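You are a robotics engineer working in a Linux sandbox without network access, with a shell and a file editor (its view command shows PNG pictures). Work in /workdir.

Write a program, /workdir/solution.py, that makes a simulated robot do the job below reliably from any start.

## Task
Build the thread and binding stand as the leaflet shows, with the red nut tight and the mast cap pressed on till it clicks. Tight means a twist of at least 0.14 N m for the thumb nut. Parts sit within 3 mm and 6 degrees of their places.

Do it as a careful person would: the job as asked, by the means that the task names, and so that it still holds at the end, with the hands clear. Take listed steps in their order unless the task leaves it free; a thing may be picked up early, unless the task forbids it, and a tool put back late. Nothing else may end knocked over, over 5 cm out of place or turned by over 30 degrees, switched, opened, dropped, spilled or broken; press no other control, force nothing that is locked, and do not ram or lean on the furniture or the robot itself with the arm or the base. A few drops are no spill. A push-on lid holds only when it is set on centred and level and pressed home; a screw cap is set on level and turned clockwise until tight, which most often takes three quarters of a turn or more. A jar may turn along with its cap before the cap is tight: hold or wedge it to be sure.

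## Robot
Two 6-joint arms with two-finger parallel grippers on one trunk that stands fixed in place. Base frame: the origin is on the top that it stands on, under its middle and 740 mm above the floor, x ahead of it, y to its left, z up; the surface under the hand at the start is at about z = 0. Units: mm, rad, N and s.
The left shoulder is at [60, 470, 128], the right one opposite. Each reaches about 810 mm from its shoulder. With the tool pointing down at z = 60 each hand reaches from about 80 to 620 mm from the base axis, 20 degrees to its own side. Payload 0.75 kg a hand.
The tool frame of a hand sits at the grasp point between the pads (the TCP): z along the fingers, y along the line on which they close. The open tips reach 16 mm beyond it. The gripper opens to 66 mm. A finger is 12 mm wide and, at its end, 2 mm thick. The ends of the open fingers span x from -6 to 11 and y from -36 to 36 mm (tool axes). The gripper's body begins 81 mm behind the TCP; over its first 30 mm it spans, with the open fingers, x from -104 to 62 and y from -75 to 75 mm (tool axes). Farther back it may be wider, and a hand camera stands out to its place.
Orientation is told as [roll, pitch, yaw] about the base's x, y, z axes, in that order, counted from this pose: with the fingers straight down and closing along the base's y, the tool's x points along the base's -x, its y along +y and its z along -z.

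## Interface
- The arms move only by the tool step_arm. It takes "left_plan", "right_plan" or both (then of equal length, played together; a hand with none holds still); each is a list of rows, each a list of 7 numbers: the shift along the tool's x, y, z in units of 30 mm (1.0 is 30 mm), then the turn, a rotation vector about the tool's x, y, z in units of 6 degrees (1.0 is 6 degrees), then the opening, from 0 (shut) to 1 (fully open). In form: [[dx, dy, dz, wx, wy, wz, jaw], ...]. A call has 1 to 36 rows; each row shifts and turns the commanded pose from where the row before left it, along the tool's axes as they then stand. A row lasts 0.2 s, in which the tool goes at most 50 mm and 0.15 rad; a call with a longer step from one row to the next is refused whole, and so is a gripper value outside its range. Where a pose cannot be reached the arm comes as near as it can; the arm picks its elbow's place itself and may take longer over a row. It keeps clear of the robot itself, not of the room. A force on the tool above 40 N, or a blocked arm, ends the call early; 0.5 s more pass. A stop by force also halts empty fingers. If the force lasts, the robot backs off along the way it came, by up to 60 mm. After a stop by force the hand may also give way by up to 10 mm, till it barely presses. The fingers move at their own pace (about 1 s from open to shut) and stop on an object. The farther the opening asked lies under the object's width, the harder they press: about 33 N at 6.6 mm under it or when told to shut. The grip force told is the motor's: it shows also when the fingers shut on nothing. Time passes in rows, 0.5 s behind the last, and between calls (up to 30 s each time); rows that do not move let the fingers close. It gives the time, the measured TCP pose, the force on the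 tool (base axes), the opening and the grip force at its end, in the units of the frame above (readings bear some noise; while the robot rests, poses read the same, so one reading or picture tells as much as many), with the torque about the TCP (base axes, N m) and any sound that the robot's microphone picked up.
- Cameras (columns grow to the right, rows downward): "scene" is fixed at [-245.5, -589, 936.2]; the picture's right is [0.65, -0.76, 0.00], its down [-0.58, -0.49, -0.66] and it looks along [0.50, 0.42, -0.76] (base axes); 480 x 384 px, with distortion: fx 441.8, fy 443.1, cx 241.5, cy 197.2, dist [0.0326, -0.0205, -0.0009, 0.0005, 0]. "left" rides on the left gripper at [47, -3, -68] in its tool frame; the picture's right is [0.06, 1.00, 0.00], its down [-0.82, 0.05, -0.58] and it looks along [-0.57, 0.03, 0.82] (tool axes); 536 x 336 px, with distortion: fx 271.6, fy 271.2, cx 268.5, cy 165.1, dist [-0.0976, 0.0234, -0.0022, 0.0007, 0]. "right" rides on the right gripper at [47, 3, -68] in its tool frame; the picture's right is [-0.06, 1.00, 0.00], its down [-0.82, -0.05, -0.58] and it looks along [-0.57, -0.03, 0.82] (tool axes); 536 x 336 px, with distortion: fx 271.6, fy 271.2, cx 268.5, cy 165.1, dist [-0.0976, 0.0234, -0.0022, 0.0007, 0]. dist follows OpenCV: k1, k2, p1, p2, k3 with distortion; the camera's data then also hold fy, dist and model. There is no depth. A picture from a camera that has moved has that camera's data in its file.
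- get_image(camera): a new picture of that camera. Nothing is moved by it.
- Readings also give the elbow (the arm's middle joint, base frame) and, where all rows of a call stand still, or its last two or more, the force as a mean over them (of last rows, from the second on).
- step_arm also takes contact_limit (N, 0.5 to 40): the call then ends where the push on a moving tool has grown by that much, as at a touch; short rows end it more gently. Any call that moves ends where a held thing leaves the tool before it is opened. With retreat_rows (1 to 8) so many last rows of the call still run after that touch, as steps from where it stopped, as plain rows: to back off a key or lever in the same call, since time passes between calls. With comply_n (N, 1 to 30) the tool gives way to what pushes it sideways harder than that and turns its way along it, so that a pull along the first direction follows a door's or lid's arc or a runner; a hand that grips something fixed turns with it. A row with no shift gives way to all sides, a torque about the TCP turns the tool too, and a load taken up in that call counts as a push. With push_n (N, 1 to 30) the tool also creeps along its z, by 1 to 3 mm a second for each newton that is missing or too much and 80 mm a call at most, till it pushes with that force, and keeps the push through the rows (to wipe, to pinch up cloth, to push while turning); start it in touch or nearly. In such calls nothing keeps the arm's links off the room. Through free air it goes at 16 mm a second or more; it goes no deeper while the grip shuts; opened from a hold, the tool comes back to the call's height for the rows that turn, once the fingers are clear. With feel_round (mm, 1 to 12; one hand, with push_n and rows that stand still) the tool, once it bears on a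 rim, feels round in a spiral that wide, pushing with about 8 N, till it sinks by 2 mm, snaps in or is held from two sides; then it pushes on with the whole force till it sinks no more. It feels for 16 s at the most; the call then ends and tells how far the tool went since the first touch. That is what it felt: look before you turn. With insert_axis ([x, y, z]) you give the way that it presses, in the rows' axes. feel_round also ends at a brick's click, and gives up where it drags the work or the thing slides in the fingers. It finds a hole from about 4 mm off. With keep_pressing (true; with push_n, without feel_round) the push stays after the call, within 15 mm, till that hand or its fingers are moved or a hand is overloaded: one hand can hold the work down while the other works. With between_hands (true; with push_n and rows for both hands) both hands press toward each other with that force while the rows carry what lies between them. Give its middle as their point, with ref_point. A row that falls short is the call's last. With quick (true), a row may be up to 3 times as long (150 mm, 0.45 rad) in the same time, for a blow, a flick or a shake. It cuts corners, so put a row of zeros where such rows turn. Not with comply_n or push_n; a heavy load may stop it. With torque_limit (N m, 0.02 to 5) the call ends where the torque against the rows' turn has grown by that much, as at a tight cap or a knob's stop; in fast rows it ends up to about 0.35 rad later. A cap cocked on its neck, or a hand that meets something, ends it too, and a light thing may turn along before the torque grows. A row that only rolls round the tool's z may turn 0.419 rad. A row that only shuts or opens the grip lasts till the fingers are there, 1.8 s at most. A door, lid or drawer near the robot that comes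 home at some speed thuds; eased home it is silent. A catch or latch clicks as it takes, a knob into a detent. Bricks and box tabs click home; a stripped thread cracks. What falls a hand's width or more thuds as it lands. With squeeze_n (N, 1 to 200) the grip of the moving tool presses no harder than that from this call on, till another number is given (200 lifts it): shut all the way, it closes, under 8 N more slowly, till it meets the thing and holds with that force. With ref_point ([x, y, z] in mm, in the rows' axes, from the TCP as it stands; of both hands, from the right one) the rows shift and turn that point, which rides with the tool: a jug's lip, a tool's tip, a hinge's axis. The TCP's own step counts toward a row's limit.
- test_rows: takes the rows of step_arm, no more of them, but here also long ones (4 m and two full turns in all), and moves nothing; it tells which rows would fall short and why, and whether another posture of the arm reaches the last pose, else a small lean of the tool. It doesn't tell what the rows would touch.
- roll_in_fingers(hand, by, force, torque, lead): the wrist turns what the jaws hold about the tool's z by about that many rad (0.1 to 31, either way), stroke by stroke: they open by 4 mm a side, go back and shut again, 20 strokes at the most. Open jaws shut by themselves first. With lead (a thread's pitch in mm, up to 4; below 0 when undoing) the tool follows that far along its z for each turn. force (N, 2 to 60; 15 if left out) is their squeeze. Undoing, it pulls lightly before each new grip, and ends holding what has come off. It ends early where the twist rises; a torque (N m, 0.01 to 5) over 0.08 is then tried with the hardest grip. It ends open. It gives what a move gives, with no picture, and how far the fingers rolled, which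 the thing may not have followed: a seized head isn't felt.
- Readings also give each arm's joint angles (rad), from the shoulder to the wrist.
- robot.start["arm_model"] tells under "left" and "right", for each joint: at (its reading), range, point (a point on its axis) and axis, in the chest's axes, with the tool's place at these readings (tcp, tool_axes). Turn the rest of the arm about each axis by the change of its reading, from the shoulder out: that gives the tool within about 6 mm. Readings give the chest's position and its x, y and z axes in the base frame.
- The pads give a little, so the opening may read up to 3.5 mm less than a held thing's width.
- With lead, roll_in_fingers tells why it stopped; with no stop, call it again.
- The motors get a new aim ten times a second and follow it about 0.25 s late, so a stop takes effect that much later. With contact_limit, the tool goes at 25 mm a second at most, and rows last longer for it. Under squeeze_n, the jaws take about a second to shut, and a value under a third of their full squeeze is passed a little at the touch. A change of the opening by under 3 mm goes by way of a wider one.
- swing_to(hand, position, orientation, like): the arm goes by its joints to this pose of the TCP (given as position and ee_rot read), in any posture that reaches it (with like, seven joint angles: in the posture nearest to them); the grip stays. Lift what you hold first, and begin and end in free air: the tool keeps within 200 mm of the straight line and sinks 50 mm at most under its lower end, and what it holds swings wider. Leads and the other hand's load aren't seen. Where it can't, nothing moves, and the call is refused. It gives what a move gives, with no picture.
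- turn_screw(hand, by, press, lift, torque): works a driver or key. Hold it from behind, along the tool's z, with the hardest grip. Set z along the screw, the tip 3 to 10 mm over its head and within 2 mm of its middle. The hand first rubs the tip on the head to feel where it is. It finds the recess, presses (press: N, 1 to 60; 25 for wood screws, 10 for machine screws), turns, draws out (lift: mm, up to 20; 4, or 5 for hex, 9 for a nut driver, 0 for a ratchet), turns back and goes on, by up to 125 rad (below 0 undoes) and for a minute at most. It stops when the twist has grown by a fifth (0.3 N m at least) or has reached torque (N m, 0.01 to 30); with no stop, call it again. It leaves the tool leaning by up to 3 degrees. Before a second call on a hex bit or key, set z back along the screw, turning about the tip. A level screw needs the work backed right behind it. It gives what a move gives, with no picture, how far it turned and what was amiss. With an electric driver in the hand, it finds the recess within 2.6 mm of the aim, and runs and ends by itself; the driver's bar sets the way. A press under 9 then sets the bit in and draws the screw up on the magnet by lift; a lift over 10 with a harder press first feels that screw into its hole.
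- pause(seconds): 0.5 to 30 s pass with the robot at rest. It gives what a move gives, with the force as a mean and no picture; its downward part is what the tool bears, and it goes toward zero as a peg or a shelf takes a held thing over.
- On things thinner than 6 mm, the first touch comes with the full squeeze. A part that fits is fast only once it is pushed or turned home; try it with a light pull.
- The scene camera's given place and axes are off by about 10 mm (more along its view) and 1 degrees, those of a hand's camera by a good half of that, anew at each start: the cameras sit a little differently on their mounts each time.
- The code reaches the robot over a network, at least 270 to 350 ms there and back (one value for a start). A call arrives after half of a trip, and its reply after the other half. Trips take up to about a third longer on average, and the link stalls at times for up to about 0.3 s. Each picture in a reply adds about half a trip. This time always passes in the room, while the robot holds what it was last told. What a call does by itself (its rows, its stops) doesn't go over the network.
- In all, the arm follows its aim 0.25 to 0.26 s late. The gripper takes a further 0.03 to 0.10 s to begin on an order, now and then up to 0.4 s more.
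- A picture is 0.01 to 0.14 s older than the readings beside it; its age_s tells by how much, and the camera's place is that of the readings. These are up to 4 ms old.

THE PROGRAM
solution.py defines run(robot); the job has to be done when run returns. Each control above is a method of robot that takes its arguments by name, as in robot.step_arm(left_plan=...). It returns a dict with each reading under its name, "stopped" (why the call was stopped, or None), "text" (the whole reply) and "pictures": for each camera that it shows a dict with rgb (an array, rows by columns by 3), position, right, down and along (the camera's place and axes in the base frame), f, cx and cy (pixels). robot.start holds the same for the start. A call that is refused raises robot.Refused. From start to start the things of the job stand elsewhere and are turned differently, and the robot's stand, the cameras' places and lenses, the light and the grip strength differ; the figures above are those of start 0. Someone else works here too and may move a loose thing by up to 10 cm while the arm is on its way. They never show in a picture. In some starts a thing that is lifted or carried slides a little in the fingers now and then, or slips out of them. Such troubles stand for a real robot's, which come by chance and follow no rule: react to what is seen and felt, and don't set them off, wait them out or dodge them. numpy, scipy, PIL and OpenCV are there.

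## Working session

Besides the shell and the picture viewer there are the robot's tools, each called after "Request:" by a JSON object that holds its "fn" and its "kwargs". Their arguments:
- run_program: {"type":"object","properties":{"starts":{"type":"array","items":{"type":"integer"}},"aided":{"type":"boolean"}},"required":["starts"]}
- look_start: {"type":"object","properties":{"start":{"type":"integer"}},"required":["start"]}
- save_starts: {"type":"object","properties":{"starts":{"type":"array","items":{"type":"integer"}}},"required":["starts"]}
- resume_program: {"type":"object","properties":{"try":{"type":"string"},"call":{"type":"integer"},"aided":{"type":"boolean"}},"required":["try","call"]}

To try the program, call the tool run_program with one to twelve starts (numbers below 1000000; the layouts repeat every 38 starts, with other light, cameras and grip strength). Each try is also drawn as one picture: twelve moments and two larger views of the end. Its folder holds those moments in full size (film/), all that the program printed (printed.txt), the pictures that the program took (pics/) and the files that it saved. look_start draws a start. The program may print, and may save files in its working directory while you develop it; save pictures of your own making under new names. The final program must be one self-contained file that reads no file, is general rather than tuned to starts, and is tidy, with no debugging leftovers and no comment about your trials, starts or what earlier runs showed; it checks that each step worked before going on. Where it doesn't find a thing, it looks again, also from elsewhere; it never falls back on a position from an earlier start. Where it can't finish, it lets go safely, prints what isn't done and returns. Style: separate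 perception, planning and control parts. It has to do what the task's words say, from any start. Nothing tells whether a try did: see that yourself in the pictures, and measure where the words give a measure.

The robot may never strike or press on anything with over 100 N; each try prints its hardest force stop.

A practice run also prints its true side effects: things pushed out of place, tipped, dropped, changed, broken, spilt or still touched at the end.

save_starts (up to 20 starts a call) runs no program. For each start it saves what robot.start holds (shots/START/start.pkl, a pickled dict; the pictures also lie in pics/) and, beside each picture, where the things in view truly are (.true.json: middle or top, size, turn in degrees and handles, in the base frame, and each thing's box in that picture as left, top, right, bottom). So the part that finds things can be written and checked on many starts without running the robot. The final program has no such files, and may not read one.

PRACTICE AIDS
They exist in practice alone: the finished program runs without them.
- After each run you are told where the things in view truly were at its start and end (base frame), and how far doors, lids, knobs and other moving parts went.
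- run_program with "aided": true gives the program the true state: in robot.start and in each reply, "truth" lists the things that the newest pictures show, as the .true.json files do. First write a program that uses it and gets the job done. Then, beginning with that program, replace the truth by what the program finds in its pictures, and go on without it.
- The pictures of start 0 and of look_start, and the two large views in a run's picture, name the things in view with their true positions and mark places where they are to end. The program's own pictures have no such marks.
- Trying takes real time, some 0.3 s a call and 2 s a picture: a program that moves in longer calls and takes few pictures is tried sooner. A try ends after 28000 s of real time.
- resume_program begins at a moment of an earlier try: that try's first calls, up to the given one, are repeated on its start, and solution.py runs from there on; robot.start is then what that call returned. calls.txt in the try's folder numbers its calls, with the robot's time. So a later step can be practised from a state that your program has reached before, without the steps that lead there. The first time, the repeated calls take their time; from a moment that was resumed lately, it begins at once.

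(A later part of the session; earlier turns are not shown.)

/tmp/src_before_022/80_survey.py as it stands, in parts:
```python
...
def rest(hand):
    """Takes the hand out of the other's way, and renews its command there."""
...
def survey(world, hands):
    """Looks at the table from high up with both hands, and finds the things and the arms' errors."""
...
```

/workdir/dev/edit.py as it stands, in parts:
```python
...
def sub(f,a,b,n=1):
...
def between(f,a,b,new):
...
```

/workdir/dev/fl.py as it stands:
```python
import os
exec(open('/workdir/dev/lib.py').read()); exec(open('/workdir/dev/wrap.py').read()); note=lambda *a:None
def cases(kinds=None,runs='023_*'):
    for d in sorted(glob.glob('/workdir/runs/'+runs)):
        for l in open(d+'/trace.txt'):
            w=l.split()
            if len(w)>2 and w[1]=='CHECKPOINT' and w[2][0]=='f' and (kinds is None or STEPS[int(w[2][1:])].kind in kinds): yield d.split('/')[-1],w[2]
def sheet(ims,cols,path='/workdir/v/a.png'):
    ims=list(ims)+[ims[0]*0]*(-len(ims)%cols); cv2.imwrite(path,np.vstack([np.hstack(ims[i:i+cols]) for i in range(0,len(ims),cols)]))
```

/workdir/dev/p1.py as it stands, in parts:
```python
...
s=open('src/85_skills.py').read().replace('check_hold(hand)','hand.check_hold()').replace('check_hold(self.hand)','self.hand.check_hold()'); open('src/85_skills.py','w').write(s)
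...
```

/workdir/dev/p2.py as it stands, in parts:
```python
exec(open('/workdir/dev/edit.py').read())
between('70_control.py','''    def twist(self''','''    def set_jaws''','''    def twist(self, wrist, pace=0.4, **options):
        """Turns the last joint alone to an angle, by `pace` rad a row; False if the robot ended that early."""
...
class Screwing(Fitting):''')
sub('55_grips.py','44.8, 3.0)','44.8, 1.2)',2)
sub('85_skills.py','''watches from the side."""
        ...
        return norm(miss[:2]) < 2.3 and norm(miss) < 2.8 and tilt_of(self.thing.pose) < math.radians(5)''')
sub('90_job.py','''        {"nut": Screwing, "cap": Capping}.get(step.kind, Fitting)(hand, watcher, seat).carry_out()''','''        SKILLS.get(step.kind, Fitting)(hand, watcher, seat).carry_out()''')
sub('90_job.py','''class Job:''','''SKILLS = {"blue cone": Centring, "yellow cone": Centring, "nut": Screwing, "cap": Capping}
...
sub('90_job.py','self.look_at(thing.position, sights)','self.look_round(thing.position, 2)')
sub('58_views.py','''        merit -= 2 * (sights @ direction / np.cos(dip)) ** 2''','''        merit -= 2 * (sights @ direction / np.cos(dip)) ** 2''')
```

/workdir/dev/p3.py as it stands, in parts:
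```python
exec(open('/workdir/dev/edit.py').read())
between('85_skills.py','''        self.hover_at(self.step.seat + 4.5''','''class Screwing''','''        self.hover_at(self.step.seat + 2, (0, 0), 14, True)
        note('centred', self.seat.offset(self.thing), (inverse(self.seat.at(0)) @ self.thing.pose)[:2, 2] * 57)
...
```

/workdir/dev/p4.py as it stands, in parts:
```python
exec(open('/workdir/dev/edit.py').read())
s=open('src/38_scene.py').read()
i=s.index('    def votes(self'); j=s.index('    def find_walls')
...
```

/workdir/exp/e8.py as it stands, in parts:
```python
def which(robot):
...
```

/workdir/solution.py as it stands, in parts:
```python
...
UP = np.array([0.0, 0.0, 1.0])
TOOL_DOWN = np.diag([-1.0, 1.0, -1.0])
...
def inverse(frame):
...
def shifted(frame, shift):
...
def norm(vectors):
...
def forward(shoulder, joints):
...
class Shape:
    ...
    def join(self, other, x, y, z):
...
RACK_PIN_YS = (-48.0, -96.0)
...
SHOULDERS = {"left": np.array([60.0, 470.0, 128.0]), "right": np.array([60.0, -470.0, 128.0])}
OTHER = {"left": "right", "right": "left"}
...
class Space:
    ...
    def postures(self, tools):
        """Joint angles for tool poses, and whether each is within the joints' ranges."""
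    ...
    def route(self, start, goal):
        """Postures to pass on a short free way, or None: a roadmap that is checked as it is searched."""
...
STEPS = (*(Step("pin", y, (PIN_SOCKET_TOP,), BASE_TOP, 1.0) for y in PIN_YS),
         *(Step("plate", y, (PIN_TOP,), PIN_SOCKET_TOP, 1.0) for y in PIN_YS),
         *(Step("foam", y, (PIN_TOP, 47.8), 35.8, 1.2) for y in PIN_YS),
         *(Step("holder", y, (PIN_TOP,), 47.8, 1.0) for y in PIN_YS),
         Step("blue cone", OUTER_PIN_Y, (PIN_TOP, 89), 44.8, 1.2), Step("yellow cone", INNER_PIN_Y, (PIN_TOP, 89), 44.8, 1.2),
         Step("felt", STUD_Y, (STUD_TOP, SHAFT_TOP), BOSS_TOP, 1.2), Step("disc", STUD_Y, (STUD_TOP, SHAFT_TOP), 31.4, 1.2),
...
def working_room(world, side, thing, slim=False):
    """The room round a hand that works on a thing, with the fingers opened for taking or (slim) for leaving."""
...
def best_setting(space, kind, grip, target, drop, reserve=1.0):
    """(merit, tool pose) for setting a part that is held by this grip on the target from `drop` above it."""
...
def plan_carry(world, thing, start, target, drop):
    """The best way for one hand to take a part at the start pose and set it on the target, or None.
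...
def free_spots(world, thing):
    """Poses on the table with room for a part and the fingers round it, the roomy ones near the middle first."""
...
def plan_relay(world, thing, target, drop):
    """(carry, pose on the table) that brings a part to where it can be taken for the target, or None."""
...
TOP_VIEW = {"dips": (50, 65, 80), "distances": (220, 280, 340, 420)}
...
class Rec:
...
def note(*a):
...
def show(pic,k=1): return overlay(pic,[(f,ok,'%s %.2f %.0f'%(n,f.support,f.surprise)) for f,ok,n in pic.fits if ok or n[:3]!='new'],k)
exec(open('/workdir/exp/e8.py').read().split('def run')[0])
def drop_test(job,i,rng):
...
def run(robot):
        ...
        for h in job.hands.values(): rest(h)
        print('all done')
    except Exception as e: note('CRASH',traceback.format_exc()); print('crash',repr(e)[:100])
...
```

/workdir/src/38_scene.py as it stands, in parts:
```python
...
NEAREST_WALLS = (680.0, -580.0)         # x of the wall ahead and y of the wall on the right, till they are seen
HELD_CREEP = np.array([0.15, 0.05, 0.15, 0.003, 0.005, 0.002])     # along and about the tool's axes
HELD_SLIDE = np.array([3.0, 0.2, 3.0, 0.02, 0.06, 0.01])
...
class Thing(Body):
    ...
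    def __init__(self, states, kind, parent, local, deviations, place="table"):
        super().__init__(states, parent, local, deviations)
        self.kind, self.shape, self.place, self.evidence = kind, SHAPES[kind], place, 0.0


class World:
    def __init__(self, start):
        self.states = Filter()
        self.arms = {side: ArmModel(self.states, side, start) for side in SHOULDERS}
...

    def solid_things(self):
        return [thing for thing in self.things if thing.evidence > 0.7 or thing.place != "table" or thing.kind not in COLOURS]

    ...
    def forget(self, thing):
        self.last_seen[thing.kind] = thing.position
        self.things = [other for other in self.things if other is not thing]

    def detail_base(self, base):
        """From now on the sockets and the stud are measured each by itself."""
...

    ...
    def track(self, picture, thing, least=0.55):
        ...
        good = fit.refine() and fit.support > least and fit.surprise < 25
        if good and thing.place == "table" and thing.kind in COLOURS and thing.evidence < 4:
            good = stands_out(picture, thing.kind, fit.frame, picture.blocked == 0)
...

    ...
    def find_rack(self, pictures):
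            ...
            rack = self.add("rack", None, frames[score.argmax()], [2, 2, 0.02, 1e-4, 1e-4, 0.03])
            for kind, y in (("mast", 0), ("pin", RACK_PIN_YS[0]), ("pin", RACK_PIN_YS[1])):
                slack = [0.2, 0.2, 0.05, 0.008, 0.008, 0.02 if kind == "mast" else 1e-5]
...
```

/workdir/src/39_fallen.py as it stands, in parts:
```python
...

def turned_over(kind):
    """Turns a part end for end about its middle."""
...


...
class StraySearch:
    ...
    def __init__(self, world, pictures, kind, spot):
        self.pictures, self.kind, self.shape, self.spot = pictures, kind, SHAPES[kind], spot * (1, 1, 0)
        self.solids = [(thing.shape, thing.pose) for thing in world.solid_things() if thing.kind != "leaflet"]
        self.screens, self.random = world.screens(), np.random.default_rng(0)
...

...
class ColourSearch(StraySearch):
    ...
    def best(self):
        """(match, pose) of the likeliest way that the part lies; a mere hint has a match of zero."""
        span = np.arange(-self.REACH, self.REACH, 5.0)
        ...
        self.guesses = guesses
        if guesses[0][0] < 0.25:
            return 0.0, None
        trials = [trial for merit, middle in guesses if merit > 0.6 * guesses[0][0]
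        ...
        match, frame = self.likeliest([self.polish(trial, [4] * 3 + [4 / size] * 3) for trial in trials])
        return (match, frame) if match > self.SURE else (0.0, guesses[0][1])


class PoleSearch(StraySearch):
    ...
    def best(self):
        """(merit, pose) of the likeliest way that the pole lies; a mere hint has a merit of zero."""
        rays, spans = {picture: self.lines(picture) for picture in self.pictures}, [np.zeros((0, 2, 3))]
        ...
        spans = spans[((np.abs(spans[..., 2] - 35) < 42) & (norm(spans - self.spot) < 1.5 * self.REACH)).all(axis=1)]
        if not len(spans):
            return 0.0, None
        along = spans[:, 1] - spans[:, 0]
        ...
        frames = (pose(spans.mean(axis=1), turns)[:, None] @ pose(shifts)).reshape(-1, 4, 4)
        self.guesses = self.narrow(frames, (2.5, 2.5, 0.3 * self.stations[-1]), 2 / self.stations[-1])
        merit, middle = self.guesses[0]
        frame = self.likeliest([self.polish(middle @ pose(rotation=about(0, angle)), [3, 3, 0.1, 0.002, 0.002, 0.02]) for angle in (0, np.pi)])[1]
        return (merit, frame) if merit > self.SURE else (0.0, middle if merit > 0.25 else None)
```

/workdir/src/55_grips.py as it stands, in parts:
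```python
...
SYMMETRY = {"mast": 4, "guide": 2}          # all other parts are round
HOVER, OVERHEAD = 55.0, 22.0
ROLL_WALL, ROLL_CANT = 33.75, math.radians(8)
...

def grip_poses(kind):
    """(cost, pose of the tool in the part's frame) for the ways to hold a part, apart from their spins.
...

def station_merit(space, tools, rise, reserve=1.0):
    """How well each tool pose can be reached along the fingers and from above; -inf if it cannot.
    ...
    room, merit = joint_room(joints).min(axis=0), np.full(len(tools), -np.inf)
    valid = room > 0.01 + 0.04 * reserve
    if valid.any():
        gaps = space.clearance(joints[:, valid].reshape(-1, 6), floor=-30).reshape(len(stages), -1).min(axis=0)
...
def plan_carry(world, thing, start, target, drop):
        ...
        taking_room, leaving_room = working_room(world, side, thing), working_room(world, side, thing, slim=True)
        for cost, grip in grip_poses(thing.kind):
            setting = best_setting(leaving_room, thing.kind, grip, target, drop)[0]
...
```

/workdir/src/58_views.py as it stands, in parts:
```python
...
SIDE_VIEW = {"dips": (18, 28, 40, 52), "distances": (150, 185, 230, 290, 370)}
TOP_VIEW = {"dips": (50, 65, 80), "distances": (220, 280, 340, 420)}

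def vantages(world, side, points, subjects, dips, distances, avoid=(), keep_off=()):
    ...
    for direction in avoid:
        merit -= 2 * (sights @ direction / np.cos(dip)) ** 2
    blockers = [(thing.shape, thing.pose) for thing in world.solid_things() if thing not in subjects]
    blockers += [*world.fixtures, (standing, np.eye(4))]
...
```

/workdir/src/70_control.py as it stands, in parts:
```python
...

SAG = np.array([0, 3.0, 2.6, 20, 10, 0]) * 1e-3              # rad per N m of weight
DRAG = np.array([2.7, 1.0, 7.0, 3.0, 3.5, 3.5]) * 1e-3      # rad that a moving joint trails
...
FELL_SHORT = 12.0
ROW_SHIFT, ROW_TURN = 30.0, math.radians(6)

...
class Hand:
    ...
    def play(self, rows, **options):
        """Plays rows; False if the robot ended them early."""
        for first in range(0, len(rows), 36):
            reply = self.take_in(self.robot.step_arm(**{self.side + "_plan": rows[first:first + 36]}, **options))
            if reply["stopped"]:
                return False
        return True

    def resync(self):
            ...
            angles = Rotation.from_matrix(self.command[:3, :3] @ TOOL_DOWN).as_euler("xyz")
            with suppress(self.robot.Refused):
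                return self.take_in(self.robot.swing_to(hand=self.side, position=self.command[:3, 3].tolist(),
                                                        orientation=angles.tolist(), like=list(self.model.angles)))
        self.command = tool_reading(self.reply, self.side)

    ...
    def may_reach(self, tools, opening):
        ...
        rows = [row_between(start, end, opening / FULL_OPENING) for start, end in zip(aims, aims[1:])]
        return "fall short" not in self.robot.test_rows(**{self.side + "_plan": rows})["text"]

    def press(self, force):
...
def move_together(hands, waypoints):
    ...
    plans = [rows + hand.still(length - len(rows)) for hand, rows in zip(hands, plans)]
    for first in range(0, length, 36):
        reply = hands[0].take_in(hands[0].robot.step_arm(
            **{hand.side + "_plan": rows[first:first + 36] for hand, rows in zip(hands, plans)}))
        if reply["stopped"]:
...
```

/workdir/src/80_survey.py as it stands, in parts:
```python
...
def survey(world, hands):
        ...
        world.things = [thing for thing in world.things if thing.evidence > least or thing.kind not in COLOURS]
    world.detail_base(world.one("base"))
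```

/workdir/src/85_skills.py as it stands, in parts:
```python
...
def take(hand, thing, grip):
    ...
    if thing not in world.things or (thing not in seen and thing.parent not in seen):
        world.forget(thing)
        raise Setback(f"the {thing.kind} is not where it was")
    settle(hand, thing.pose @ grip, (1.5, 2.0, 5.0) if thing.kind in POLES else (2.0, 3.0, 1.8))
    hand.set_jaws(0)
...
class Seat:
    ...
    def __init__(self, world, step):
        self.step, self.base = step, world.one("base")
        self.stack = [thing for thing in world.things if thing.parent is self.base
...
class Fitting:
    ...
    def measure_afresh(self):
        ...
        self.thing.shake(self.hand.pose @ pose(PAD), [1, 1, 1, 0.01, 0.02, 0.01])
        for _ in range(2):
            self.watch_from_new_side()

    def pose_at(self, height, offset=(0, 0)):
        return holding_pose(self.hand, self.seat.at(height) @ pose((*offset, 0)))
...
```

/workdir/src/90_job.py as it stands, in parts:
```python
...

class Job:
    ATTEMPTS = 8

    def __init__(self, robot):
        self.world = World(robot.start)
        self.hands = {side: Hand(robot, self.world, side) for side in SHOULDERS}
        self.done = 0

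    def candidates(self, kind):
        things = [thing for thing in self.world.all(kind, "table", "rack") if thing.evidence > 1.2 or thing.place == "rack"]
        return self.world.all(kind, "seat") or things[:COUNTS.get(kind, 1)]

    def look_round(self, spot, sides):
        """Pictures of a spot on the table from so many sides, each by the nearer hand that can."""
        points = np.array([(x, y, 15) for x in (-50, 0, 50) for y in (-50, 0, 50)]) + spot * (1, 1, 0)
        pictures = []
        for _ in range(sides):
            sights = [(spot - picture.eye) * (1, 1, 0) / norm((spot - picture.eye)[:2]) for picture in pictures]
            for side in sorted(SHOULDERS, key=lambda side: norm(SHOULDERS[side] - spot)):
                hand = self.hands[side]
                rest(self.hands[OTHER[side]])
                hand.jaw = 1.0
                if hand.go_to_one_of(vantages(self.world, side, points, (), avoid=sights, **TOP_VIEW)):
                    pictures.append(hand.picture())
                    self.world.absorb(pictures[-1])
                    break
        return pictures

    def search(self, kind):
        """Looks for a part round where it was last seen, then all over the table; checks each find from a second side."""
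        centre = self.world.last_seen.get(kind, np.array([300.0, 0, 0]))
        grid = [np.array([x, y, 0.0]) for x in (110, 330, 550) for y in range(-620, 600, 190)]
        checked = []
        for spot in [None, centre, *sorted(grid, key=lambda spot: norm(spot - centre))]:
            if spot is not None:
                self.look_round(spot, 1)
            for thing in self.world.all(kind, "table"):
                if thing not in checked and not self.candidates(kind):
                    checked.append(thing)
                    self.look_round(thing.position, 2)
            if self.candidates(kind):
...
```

```bash
cd /workdir; cp -r src /tmp/src_before_024; cat dev/edit.py; cat > /tmp/ed.py <<'EOF'
exec(open('/workdir/dev/edit.py').read())
# ---- world
sub('38_scene.py','''    def solid_things(self):''','''    def loose(self, kind):
        """The well attested parts of a kind that are still to be taken."""
        things = [thing for thing in self.all(kind, "table", "rack") if not thing.is_glimpse]
        return things[:COUNTS.get(kind, 1)]

    def misses(self, kind):
        return len(self.loose(kind) + self.all(kind, "hand", "seat", "stand")) < COUNTS.get(kind, 1)

    def solid_things(self):''')
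sub('38_scene.py','''        self.kind, self.shape, self.place, self.evidence = kind, SHAPES[kind], place, 0.0
''','''        self.kind, self.shape, self.place, self.evidence = kind, SHAPES[kind], place, 0.0

    @property
    def is_glimpse(self):
        return self.place == "table" and self.evidence <= 1.2
''')
sub('38_scene.py','''    def detail_base(self, base):''','''    def add_fallen(self, kind, frame):
        """Adds a part in any pose, in place of what has been glimpsed there."""
        self.things = [thing for thing in self.things if not (
            thing.is_glimpse and SHAPES[kind].distance(to_local(frame, thing.position[None]))[0] < thing.shape.high[0] + 10)]
        tilt = min(0.04, 1.5 / SHAPES[kind].radius)
        self.add(kind, None, frame, [1.5, 1.5, 4 if kind in POLES else 1.5, tilt, tilt, 0.03 if kind in TURN_MATTERS else 1e-5]).evidence = 4.0

    def detail_base(self, base):''')
# ---- fallen
sub('39_fallen.py','''for thing in world.solid_things() if thing.kind != "leaflet"]''','''for thing in world.things if not thing.is_glimpse and thing.kind != "leaflet"]''')
sub('39_fallen.py','''        """(match, pose) of the likeliest way that the part lies; a mere hint has a match of zero."""''','''        """The likeliest way that the part lies, or None."""''')
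sub('39_fallen.py','''        if guesses[0][0] < 0.25:
            return 0.0, None''','''        if guesses[0][0] < 0.25:
            return None''')
sub('39_fallen.py','''        return (match, frame) if match > self.SURE else (0.0, guesses[0][1])''','''        return Find(frame, True) if match > self.SURE else Find(guesses[0][1] @ pose(-self.shape.centre), False)''')
sub('39_fallen.py','''        """(merit, pose) of the likeliest way that the pole lies; a mere hint has a merit of zero."""''','''        """The likeliest way that the pole lies, or None."""''')
sub('39_fallen.py','''        if not len(spans):
            return 0.0, None''','''        if not len(spans):
            return None''')
sub('39_fallen.py','''        return (merit, frame) if merit > self.SURE else (0.0, middle if merit > 0.25 else None)''','''        return Find(frame, merit > self.SURE * len(self.pictures)) if merit > 0.6 else None''')
sub('39_fallen.py','''def turned_over(kind):''','''Find = namedtuple("Find", "pose sure")


def turned_over(kind):''')
# ---- grips
sub('55_grips.py','''HOVER, OVERHEAD = 55.0, 22.0''','''LYING, LYING_LEANS = math.radians(55), (45, -45, 60, -60, 75, -75)
HOVER, OVERHEAD = 55.0, 22.0''')
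between('55_grips.py','def grip_poses(kind):','def station_merit','''def grip_poses(kind, lying):
    """(cost, pose of the tool in the part's frame) for the ways to hold a part, apart from their spins.
    The roll is pinched by its wall, with the hand canted away from the stud that will pass through it.
    A part that lies on its side is taken aslant, with the fingertips past its axis."""
    balls = HAND_BALLS + (0, 0, 0, 5)
    if lying:
        balls = np.vstack([balls, finger_balls(GRIPS[kind].width + 12)])
    for rank, height in enumerate(GRIPS[kind].heights):
        for lean in np.radians(LYING_LEANS if lying else GRIPS[kind].leans):
            for side in (-1, 1) if kind == "roll" else (0,):
                rotation = about(0, -side * ROLL_CANT) @ tool_rotation(np.pi / 2 * (kind == "guide"), lean)
                tips = np.array([0, side * ROLL_WALL, height + 5 * abs(math.sin(lean))]) + 3 * lying * rotation[:, 2]
                grip = pose(tips - rotation @ (PAD * (kind != "nut" or lying, 1, 1)), rotation)
                if (SHAPES[kind].distance(to_world(grip, balls[:, :3])) > balls[:, 3]).all():
                    yield 1.5 * abs(lean) + (lean < 0) + 0.3 * rank, grip


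''')
sub('55_grips.py','''    valid = room > 0.01 + 0.04 * reserve
''','''    over_table = tools[:, 2, :3] @ space.tool_balls[:, :3].T + tools[:, 2, 3:] - 1.3 * space.tool_balls[:, 3]
    valid = (room > 0.01 + 0.04 * reserve) & (over_table.min(axis=1) > 2 * reserve - 5)
''')
sub('55_grips.py','''grip_poses(thing.kind):''','''grip_poses(thing.kind, tilt_of(start) > LYING):''')
# ---- views
sub('58_views.py','''TOP_VIEW = {"dips": (50, 65, 80), "distances": (220, 280, 340, 420)}''','''TOP_VIEW = {"dips": (58, 68, 80), "distances": (270, 330, 400)}''')
sub('58_views.py','''        merit -= 2 * (sights @ direction / np.cos(dip)) ** 2
''','''        likeness = sights @ direction / np.cos(dip)
        merit -= 2 * likeness ** 2 + 0.6 * likeness * (not subjects)
''')
EOF
python /tmp/ed.py; grep -n "def grip_poses" -B3 -A22 src/55_grips.py | head -40
```

```text
import re
def sub(f,a,b,n=1):
    p='/workdir/src/'+f.replace('src/',''); s=open(p).read(); assert s.count(a)>=1,(f,a); assert n==0 or s.count(a)==n,(f,a,s.count(a)); open(p,'w').write(s.replace(a,b))
def between(f,a,b,new):
    p='/workdir/src/'+f.replace('src/',''); s=open(p).read(); i=s.index(a); j=s.index(b,i) if b else len(s); open(p,'w').write(s[:i]+new+s[j:])
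52-    return min(GRIPS[kind].width + (5 if kind == "roll" else 10), FULL_OPENING)
53-
54-
55:def grip_poses(kind, lying):
56-    """(cost, pose of the tool in the part's frame) for the ways to hold a part, apart from their spins.
57-    The roll is pinched by its wall, with the hand canted away from the stud that will pass through it.
58-    A part that lies on its side is taken aslant, with the fingertips past its axis."""
59-    balls = HAND_BALLS + (0, 0, 0, 5)
60-    if lying:
61-        balls = np.vstack([balls, finger_balls(GRIPS[kind].width + 12)])
62-    for rank, height in enumerate(GRIPS[kind].heights):
63-        for lean in np.radians(LYING_LEANS if lying else GRIPS[kind].leans):
64-            for side in (-1, 1) if kind == "roll" else (0,):
65-                rotation = about(0, -side * ROLL_CANT) @ tool_rotation(np.pi / 2 * (kind == "guide"), lean)
66-                tips = np.array([0, side * ROLL_WALL, height + 5 * abs(math.sin(lean))]) + 3 * lying * rotation[:, 2]
67-                grip = pose(tips - rotation @ (PAD * (kind != "nut" or lying, 1, 1)), rotation)
68-                if (SHAPES[kind].distance(to_world(grip, balls[:, :3])) > balls[:, 3]).all():
69-                    yield 1.5 * abs(lean) + (lean < 0) + 0.3 * rank, grip
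70-
71-
72-def station_merit(space, tools, rise, reserve=1.0):
73-    """How well each tool pose can be reached along the fingers and from above; -inf if it cannot.
74-    Plans keep a reserve of room, which may be used up when they are carried out."""
75-    stages = np.stack([tools, backed(tools, HOVER / 2), backed(tools, HOVER),
76-                       shifted(tools, rise / 2 * UP), shifted(tools, rise * UP)])
77-    joints = solve_joints(space.shoulder, stages)
```

```bash
cd /workdir; cat > /tmp/ed.py <<'EOF'
exec(open('/workdir/dev/edit.py').read())
sub('38_scene.py','''        self.last_seen[thing.kind] = thing.position
        self.things = [other for other in self.things if other is not thing]''','''        """Drops a thing, with all that stands on it."""
        self.last_seen[thing.kind] = thing.position
        self.things = [other for other in self.things if thing not in (other, other.parent)]''')
sub('38_scene.py','''            for kind, y in (("mast", 0), ("pin", RACK_PIN_YS[0])''','''            rack.evidence = ATTESTED
            for kind, y in (("mast", 0), ("pin", RACK_PIN_YS[0])''')
sub('38_scene.py','''0.03 if kind in TURN_MATTERS else 1e-5]).evidence = 4.0''','''0.03 if kind in TURN_MATTERS else 1e-5]).evidence = ATTESTED''')
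sub('38_scene.py','''thing.evidence < 4:''','''thing.evidence < ATTESTED:''')
sub('38_scene.py','''self.evidence <= 1.2''','''self.evidence <= GLIMPSED''')
sub('38_scene.py','''HELD_CREEP = ''','''GLIMPSED, ATTESTED = 1.2, 4.0          # the evidence of one good sighting at the most, and of several
HELD_CREEP = ''')
sub('38_scene.py','''    def detail_base(self, base):
        """From now on the sockets and the stud are measured each by itself."""
''','''    def detail_base(self):
        """From now on the sockets and the stud are measured each by itself."""
        base = self.one("base")
        self.things = [thing for thing in self.things if thing.kind != "base" or thing is base]
''')
sub('80_survey.py','''    world.detail_base(world.one("base"))
''','')
# ---- control
sub('70_control.py','''        for first in range(0, len(rows), 36):
            reply = self.take_in(self.robot.step_arm(**{self.side + "_plan": rows[first:first + 36]}, **options))
            if reply["stopped"]:
                return False
        return True
''','''        for first in range(0, len(rows), MOST_ROWS):
            try:
                self.take_in(self.robot.step_arm(**{self.side + "_plan": rows[first:first + MOST_ROWS]}, **options))
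            except self.robot.Refused as refusal:
                self.resync()
                raise Setback(f"a move of the {self.side} hand was refused: {refusal}") from refusal
            if self.reply["stopped"]:
                return False
        return True
''')
sub('70_control.py','''ROW_SHIFT, ROW_TURN = 30.0, math.radians(6)''','''ROW_SHIFT, ROW_TURN, MOST_ROWS = 30.0, math.radians(6), 36''')
sub('70_control.py','''range(0, length, 36)''','''range(0, length, MOST_ROWS)''')
sub('70_control.py','''rows[first:first + 36] for hand''','''rows[first:first + MOST_ROWS] for hand''')
sub('70_control.py','''        return "fall short" not in self.robot.test_rows(**{self.side + "_plan": rows})["text"]
''','''        with suppress(self.robot.Refused):
            return "fall short" not in self.robot.test_rows(**{self.side + "_plan": rows})["text"]
        return True
''')
# ---- skills
sub('85_skills.py','''        world.forget(thing)
        raise Setback(f"the {thing.kind} is not where it was")
    settle(hand, thing.pose @ grip, (1.5, 2.0, 5.0) if thing.kind in POLES else (2.0, 3.0, 1.8))''','''        full_rack = thing.place == "rack" and len(world.all("pin", "rack")) == COUNTS["pin"]
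        world.forget(thing.parent if full_rack else thing)
        raise Setback(f"the {thing.kind} is not where it was")
    settle(hand, thing.pose @ grip, (1.5, 2.0, 5.0) if thing.kind in POLES and thing.parent else (2.0, 3.0, 1.8))''')
sub('85_skills.py','''        for _ in range(2):
            self.watch_from_new_side()
            note('lined', self.seat.offset(self.thing) - (0, 0, self.step.gates[0]), (inverse(self.seat.at(0)) @ self.thing.pose)[:2, 2] * 57)
''','''        seen = set()
        for views in range(1, 5):
            seen.update(self.watch_from_new_side())
            note('lined', self.seat.offset(self.thing) - (0, 0, self.step.gates[0]), (inverse(self.seat.at(0)) @ self.thing.pose)[:2, 2] * 57, len(seen.intersection(self.seat.stack)))
            if views > 1 and seen.intersection(self.seat.stack):
                return
        if self.step is STEPS[0]:
            self.world.forget(self.seat.base)
        raise Setback("the stand is not where it was")
''')
sub('85_skills.py','''self.step, self.base = step, world.one("base")''','''self.step, self.base = step, world.all("base", "stand")[0]''')
between('90_job.py','class Job:',None,'''class Job:
    ATTEMPTS = 8
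    SEARCH_GRID = [np.array([x, y, 0.0]) for x in (110, 330, 550) for y in range(-600, 601, 240)]

    def __init__(self, robot):
        self.world = World(robot.start)
        self.hands = {side: Hand(robot, self.world, side) for side in SHOULDERS}

    def look_round(self, spot, sides):
        """Pictures of a spot on the table from so many sides, which the hands take in turn where they can."""
        points = np.array([(x, y, 15) for x in (-50, 0, 50) for y in (-50, 0, 50)]) + spot * (1, 1, 0)
        hands, pictures = sorted(self.hands.values(), key=lambda hand: norm(SHOULDERS[hand.side] - spot)), []
        for _ in range(sides):
            sights = [(spot - picture.eye) * (1, 1, 0) / norm((spot - picture.eye)[:2]) for picture in pictures]
            for hand in hands:
                rest(self.hands[OTHER[hand.side]])
                hand.jaw = 0.0 if hand.held else 1.0
                if hand.go_to_one_of(vantages(self.world, hand.side, points, (), avoid=sights, **TOP_VIEW)):
                    pictures.append(hand.picture())
                    self.world.absorb(pictures[-1])
                    break
            hands.reverse()
        return pictures

    def search_near(self, kind, spot):
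        """Looks round a spot, then round whatever there may be the missing thing, till it is found or ruled out."""
        for _ in range(3):
            pictures = self.look_round(spot, 3)
            if kind == "rack":
                self.world.find_rack(pictures)
            if not self.world.misses(kind) or kind in ("base", "rack") or len(pictures) < 2:
                return
            find = (PoleSearch if kind in POLES else ColourSearch)(self.world, pictures, kind, spot).best()
            note('stray', kind, spot, find and (find.sure, to_world(find.pose, SHAPES[kind].centre), find.pose[:3, 2]))
            if not find:
                return
            watched, spot = spot, to_world(find.pose, SHAPES[kind].centre)
            if find.sure and norm((spot - watched)[:2]) < 70:
                return self.world.add_fallen(kind, find.pose)

    def search(self, kind):
        """Looks for a missing thing where it was last seen or glimpsed, then all over the table."""
        world = self.world
        leads = [world.last_seen[kind]] if kind in world.last_seen else []
        leads += [thing.position for thing in world.all(kind) if thing.is_glimpse]
        centre = leads[0] if leads else np.array([300.0, 0, 0])
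        for spot in leads + sorted(self.SEARCH_GRID, key=lambda spot: norm(spot - centre)):
            if world.misses(kind):
                self.search_near(kind, spot)
        if world.misses(kind) and not world.loose(kind):
            raise Setback(f"no {kind} is found")

    def plan(self, seat):
        """A carry for the seat's part, and the spot on the table where it ends if one hand cannot do it."""
        world, kind, target = self.world, seat.step.kind, seat.at(seat.step.seat)
        things = world.all(kind, "seat") or world.loose(kind)
        for _ in range(25):
            carries = [plan_carry(world, thing, thing.pose, target, seat.drop) for thing in things]
            carry, spot = max(filter(None, carries), key=lambda option: option.merit, default=None), None
            if not carry and kind not in POLES:
                relays = (plan_relay(world, thing, target, seat.drop) for thing in things)
                carry, spot = next(filter(None, relays), (None, None))
            if not carry:
                break
            note('carry', carry.side, carry.merit, carry.thing.position, carry.grip[2, 3], tilt_of(carry.grip @ pose(rotation=TOOL_DOWN)) * 57, spot is not None and spot[:2, 3])
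            rest(self.hands[OTHER[carry.side]])
            if body_allows(self.hands[carry.side], carry.thing, carry.grip):
                return carry, spot
        raise Setback(f"the {kind} is out of reach")

    def fetch(self, seat):
        """Takes a part for the seat, by way of the table if need be; returns the hand that holds it."""
        for _ in range(3):
            self.search(seat.step.kind)
            carry, spot = self.plan(seat)
            hand = self.hands[carry.side]
            take(hand, carry.thing, carry.grip)
            if spot is None:
                return hand
            set_on_table(hand, spot)
        raise Setback(f"the {seat.step.kind} cannot be brought to the stand")

    def mount(self, step):
        self.search("base")
        if not self.world.all("base", "stand"):
            self.world.detail_base()
        self.search("rack")
        seat = Seat(self.world, step)
        hand = next((hand for hand in self.hands.values() if hand.held), None) or self.fetch(seat)
        watcher = self.hands[OTHER[hand.side]]
        rest(watcher)
        SKILLS.get(step.kind, Fitting)(hand, watcher, seat).carry_out()

    def put_aside(self, hand):
        rest(self.hands[OTHER[hand.side]])
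        for spot in free_spots(self.world, hand.held):
            with suppress(NoWay):
                return set_on_table(hand, spot)

    def draw_off(self, hand, step):
        """Lifts the held part clear of its seat."""
        seat = Seat(self.world, step)
        offset = seat.offset(hand.held)
        if norm(offset[:2]) < 15 and offset[2] < step.gates[0] + 10:
            hand.slide(holding_pose(hand, seat.at(step.gates[0] + OVERHEAD)), 6, free=False)

    def recover(self, step):
        """Frees the hands after a setback; a part is put down to be taken anew, only a pole stays in the hand."""
        for pin in self.world.all("pin", "table"):      # it may be easier to take by its other end
            self.world.forget(pin)
            self.world.add_fallen("pin", pin.pose @ turned_over("pin"))
        for hand in self.hands.values():
            if hand.held:
                hand.play(hand.still(4))
                hand.check_hold()
                if self.world.all("base", "stand"):
                    self.draw_off(hand, step)
                if hand.held.kind not in POLES:
                    self.put_aside(hand)

    def carry_out(self, step):
        """Mounts a step's part, trying again after setbacks; raises the last one if that does not help."""
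        for _ in range(self.ATTEMPTS):
            try:
                return self.mount(step)
            except Setback as setback:
                trouble = setback
                note('SETBACK', setback)
            with suppress(Setback):
                self.recover(step)
        raise trouble

    def clear_hands(self):
        for hand in self.hands.values():
            with suppress(Setback):
                if hand.held:
                    self.put_aside(hand)
            with suppress(Setback):
                rest(hand)


def run(robot):
    job, to_do = Job(robot), list(STEPS)
    try:
        survey(job.world, list(job.hands.values()))
        while to_do:
            job.carry_out(to_do[0])
            del to_do[0]
        print("The stand is built, with the nut tight and the cap clicked on.")
    except (Setback, robot.Refused) as trouble:
        print(f"Stopped because {trouble}. Not mounted: {', '.join(step.kind for step in to_do)}.")
    job.clear_hands()
''')
EOF
python /tmp/ed.py
cat > exp/e11.py <<'EOF'
exec(open('/workdir/exp/e8.py').read().split('def run')[0])
_SI=StraySearch.__init__; _CNT=[0]; _JOB=[None]
def _si(self,world,pictures,kind,spot):
    job=_JOB[0]; _CNT[0]+=1
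    for p in pictures: p.fits=[]
    job.pics,job.at,job.kind=pictures,spot,kind; checkpoint(job,'f%d'%(100*_CNT[0]+[s.kind for s in STEPS].index(kind))); job.pics=None
    _SI(self,world,pictures,kind,spot)
StraySearch.__init__=_si
def drop_test(job,i,rng):
    if not job.world.all("base","stand"): job.world.detail_base()
    step=STEPS[i]; seat=Seat(job.world,step); hand=job.fetch(seat); rest(job.hands[OTHER[hand.side]]); thing=hand.held
    merit, tool = best_setting(working_room(hand.world, hand.side, thing, slim=True), thing.kind, inverse(thing.local), seat.at(step.seat), seat.drop, 0)
    space=hand.space(); goal,_=space.postures(shifted(tool,seat.drop*UP)); P=hand.between(space.route(hand.model.joints,goal))
    k=min(int(rng.uniform(0,1)**1.3*0.8*len(P)),len(P)-3)
    rows=hand.rows_along(P[:k+1]); hand.jaw=min(1,(GRIPS[thing.kind].width+3.5)/66); rows+=hand.rows_along(P[k+1:k+3],True)
    at=forward(hand.model.shoulder,P[k+1])@thing.local
    if not hand.play(rows): hand.resync()
    hand.play(hand.still(5)); hand.held=None; job.world.forget(thing); note('DROP',step.kind,k,len(P),at[:3,3],hand.sounds); hand.sounds=''
def run(robot):
    robot=Rec(robot)
    try:
        if RESUME: job=restore(*RESUME)
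        else:
            job=Job(robot); job.start=which(robot); job.done=0; survey(job.world,list(job.hands.values())); checkpoint(job,'0')
        _JOB[0]=job; job.ATTEMPTS=4; job.SEARCH_GRID=[]
        for n,i in enumerate(UNTIL[job.start]):
            if n<job.done: continue
            note('=====',i,STEPS[int(i)].kind)
            try:
                if isinstance(i,float) and getattr(job,'dropped',None)!=n: drop_test(job,int(i),np.random.default_rng(int(job.start*100+i))); job.dropped=n; checkpoint(job,'d%d'%n)
                job.carry_out(STEPS[int(i)])
            except Setback as e:
                note('GAVE UP',e); print('gave up',i,e); job.clear_hands()
                if int(i)<2: break
            job.done=n+1
        job.clear_hands(); print('all done')
    except Exception as e: note('CRASH',traceback.format_exc()); print('crash',repr(e)[:100])
EOF
cat > exp/e7.py <<'EOF'
exec(open('/workdir/exp/e8.py').read().split('def run')[0])
def run(robot):
    robot=Rec(robot)
    try:
        if RESUME: job=restore(*RESUME)
        else:
            job=Job(robot); job.done=0; job.start=which(robot); note('start',job.start); survey(job.world,list(job.hands.values())); checkpoint(job,'0'); note('start',job.start,job.world.walls,[(k,[round(t.evidence,1) for t in job.world.all(k)]) for k in SHAPES if job.world.all(k)])
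        for i in (UNTIL.get(job.start,range(19)) if isinstance(UNTIL,dict) else range(UNTIL)):
            if i<job.done: continue
            note('=====',i,STEPS[i].kind); job.carry_out(STEPS[i]); job.done=i+1; checkpoint(job,str(job.done))
        job.clear_hands()
        print('all done')
    except Exception as e: note('CRASH',traceback.format_exc()); print('crash',repr(e)[:100])
EOF
cat > mkfinal.sh <<'EOF'
#!/bin/bash
# builds the final solution.py: the sources without their development lines
cd /workdir; cat src/[0-9]*.py | grep -v -E '^\s*note\(|picture\.fits\.append|self\.(options|guesses) = (options|guesses)$' | sed -e 's/self.other_arm, self.fits = camera, opening, other_arm, \[\]/self.other_arm = camera, opening, other_arm/' > solution.py
python -m py_compile solution.py && python -m pyflakes solution.py 2>/dev/null; grep -n -E 'note\(|\.fits|self\.guesses' solution.py; wc -l solution.py
EOF
chmod +x mkfinal.sh
sed -i 's/        self.guesses = self.narrow(frames, (2.5, 2.5, 0.3 \* self.stations\[-1\]), 2 \/ self.stations\[-1\])/        guesses = self.narrow(frames, (2.5, 2.5, 0.3 * self.stations[-1]), 2 \/ self.stations[-1])\n        self.guesses = guesses/; s/merit, middle = self.guesses\[0\]/merit, middle = guesses[0]/' src/39_fallen.py
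./mkfinal.sh; cat dev/lib.py | head -20
```

```text
2616 solution.py
import glob,pickle,json,sys,time
sys.path.insert(0,'/workdir')
for f in sorted(glob.glob('/workdir/src/[0-9]*.py')): exec(compile(open(f).read(),f,'exec'))
from mont import mont
np.set_printoptions(precision=2,suppress=True,linewidth=200)
KIND={'spool pin':'pin','cone plate':'plate','foam ring':'foam','cone holder':'holder','blue thread cone':'blue cone','yellow thread cone':'yellow cone','felt brake ring':'felt','reel disc':'disc','small binding roll':'roll','brass collar':'collar','square mast':'mast','guide arm':'guide'}
def truth(s): return [(KIND[t['name']],np.array([*t['centre'][:2],t['foot_top_z'][0]]),np.radians(t['yaw']+90)) for t in json.load(open(f'/workdir/shots/{s%38}/pics/000_scene.true.json'))['things']]
def load(run): return pickle.load(open(f'/workdir/runs/{run}/log.pkl','rb'))
def overlay(pic,fits,k=2):
    im=cv2.resize(np.clip(pic.image,0,255).astype(np.uint8)[...,::-1],None,fx=k,fy=k,interpolation=cv2.INTER_CUBIC)
    for c in cv2.findContours(pic.blocked,cv2.RETR_LIST,cv2.CHAIN_APPROX_NONE)[0]: cv2.polylines(im,[c*k],True,(0,200,0))
    for f,ok,label in fits:
        if not len(f.local): continue
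        U=pic.project(to_world(f.frame,f.local))
        for u in U: cv2.circle(im,tuple(((u+.5)*k*16-8).astype(int)),9,(255,0,255) if ok else (0,0,255),-1,cv2.LINE_AA,4)
        cv2.putText(im,label,tuple((U.mean(0)*k+[8,-8]).astype(int)),0,.4,(255,0,0),1)
    return im
def pics_of(log):
    out=[]
    for r in log:
```

```bash
cd /workdir; cat > /tmp/ed.py <<'EOF'
exec(open('/workdir/dev/edit.py').read())
sub('70_control.py','''SAG = np.array''','''class Lost(Exception):
    """A thing is nowhere on the table; trying again will not help."""


SAG = np.array''')
sub('90_job.py','''raise Setback(f"no {kind} is found")''','''raise Lost(f"no {kind} is found")''')
sub('90_job.py','''except (Setback, robot.Refused) as trouble:''','''except (Setback, Lost, robot.Refused) as trouble:''')
EOF
python /tmp/ed.py; sed -i 's/except Setback as e:/except (Setback,Lost) as e:/' exp/e11.py
sed -i 's/STEPS\[int(w\[2\]\[1:\])\].kind/STEPS[int(w[2][1:])%100].kind/' dev/fl.py
./mk.sh e11 "{23:[0.,1.,16.,17.,18.],25:[16.,17.,18.,0.,1.],26:[16.,17.,18.,1.,0.],31:[0.,16.,17.,18.,1.],32:[0,2.,4.,6.,8.,1.],33:[1,3.,5.,7.,9.,0.],35:[0,2.,4.,6.,8.,16.],36:[1,3.,5.,7.,9.,16.],2:[10.,11.,12.,13.,14.,15.],4:[10.,11.,12.,13.,14.,15.],10:[10.,11.,12.,13.,14.,15.],13:[10.,11.,12.,13.,14.,15.]}"; df -h /workdir | tail -1
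```

```text
/dev/vda        252G  8.0G   74G  10% /
```

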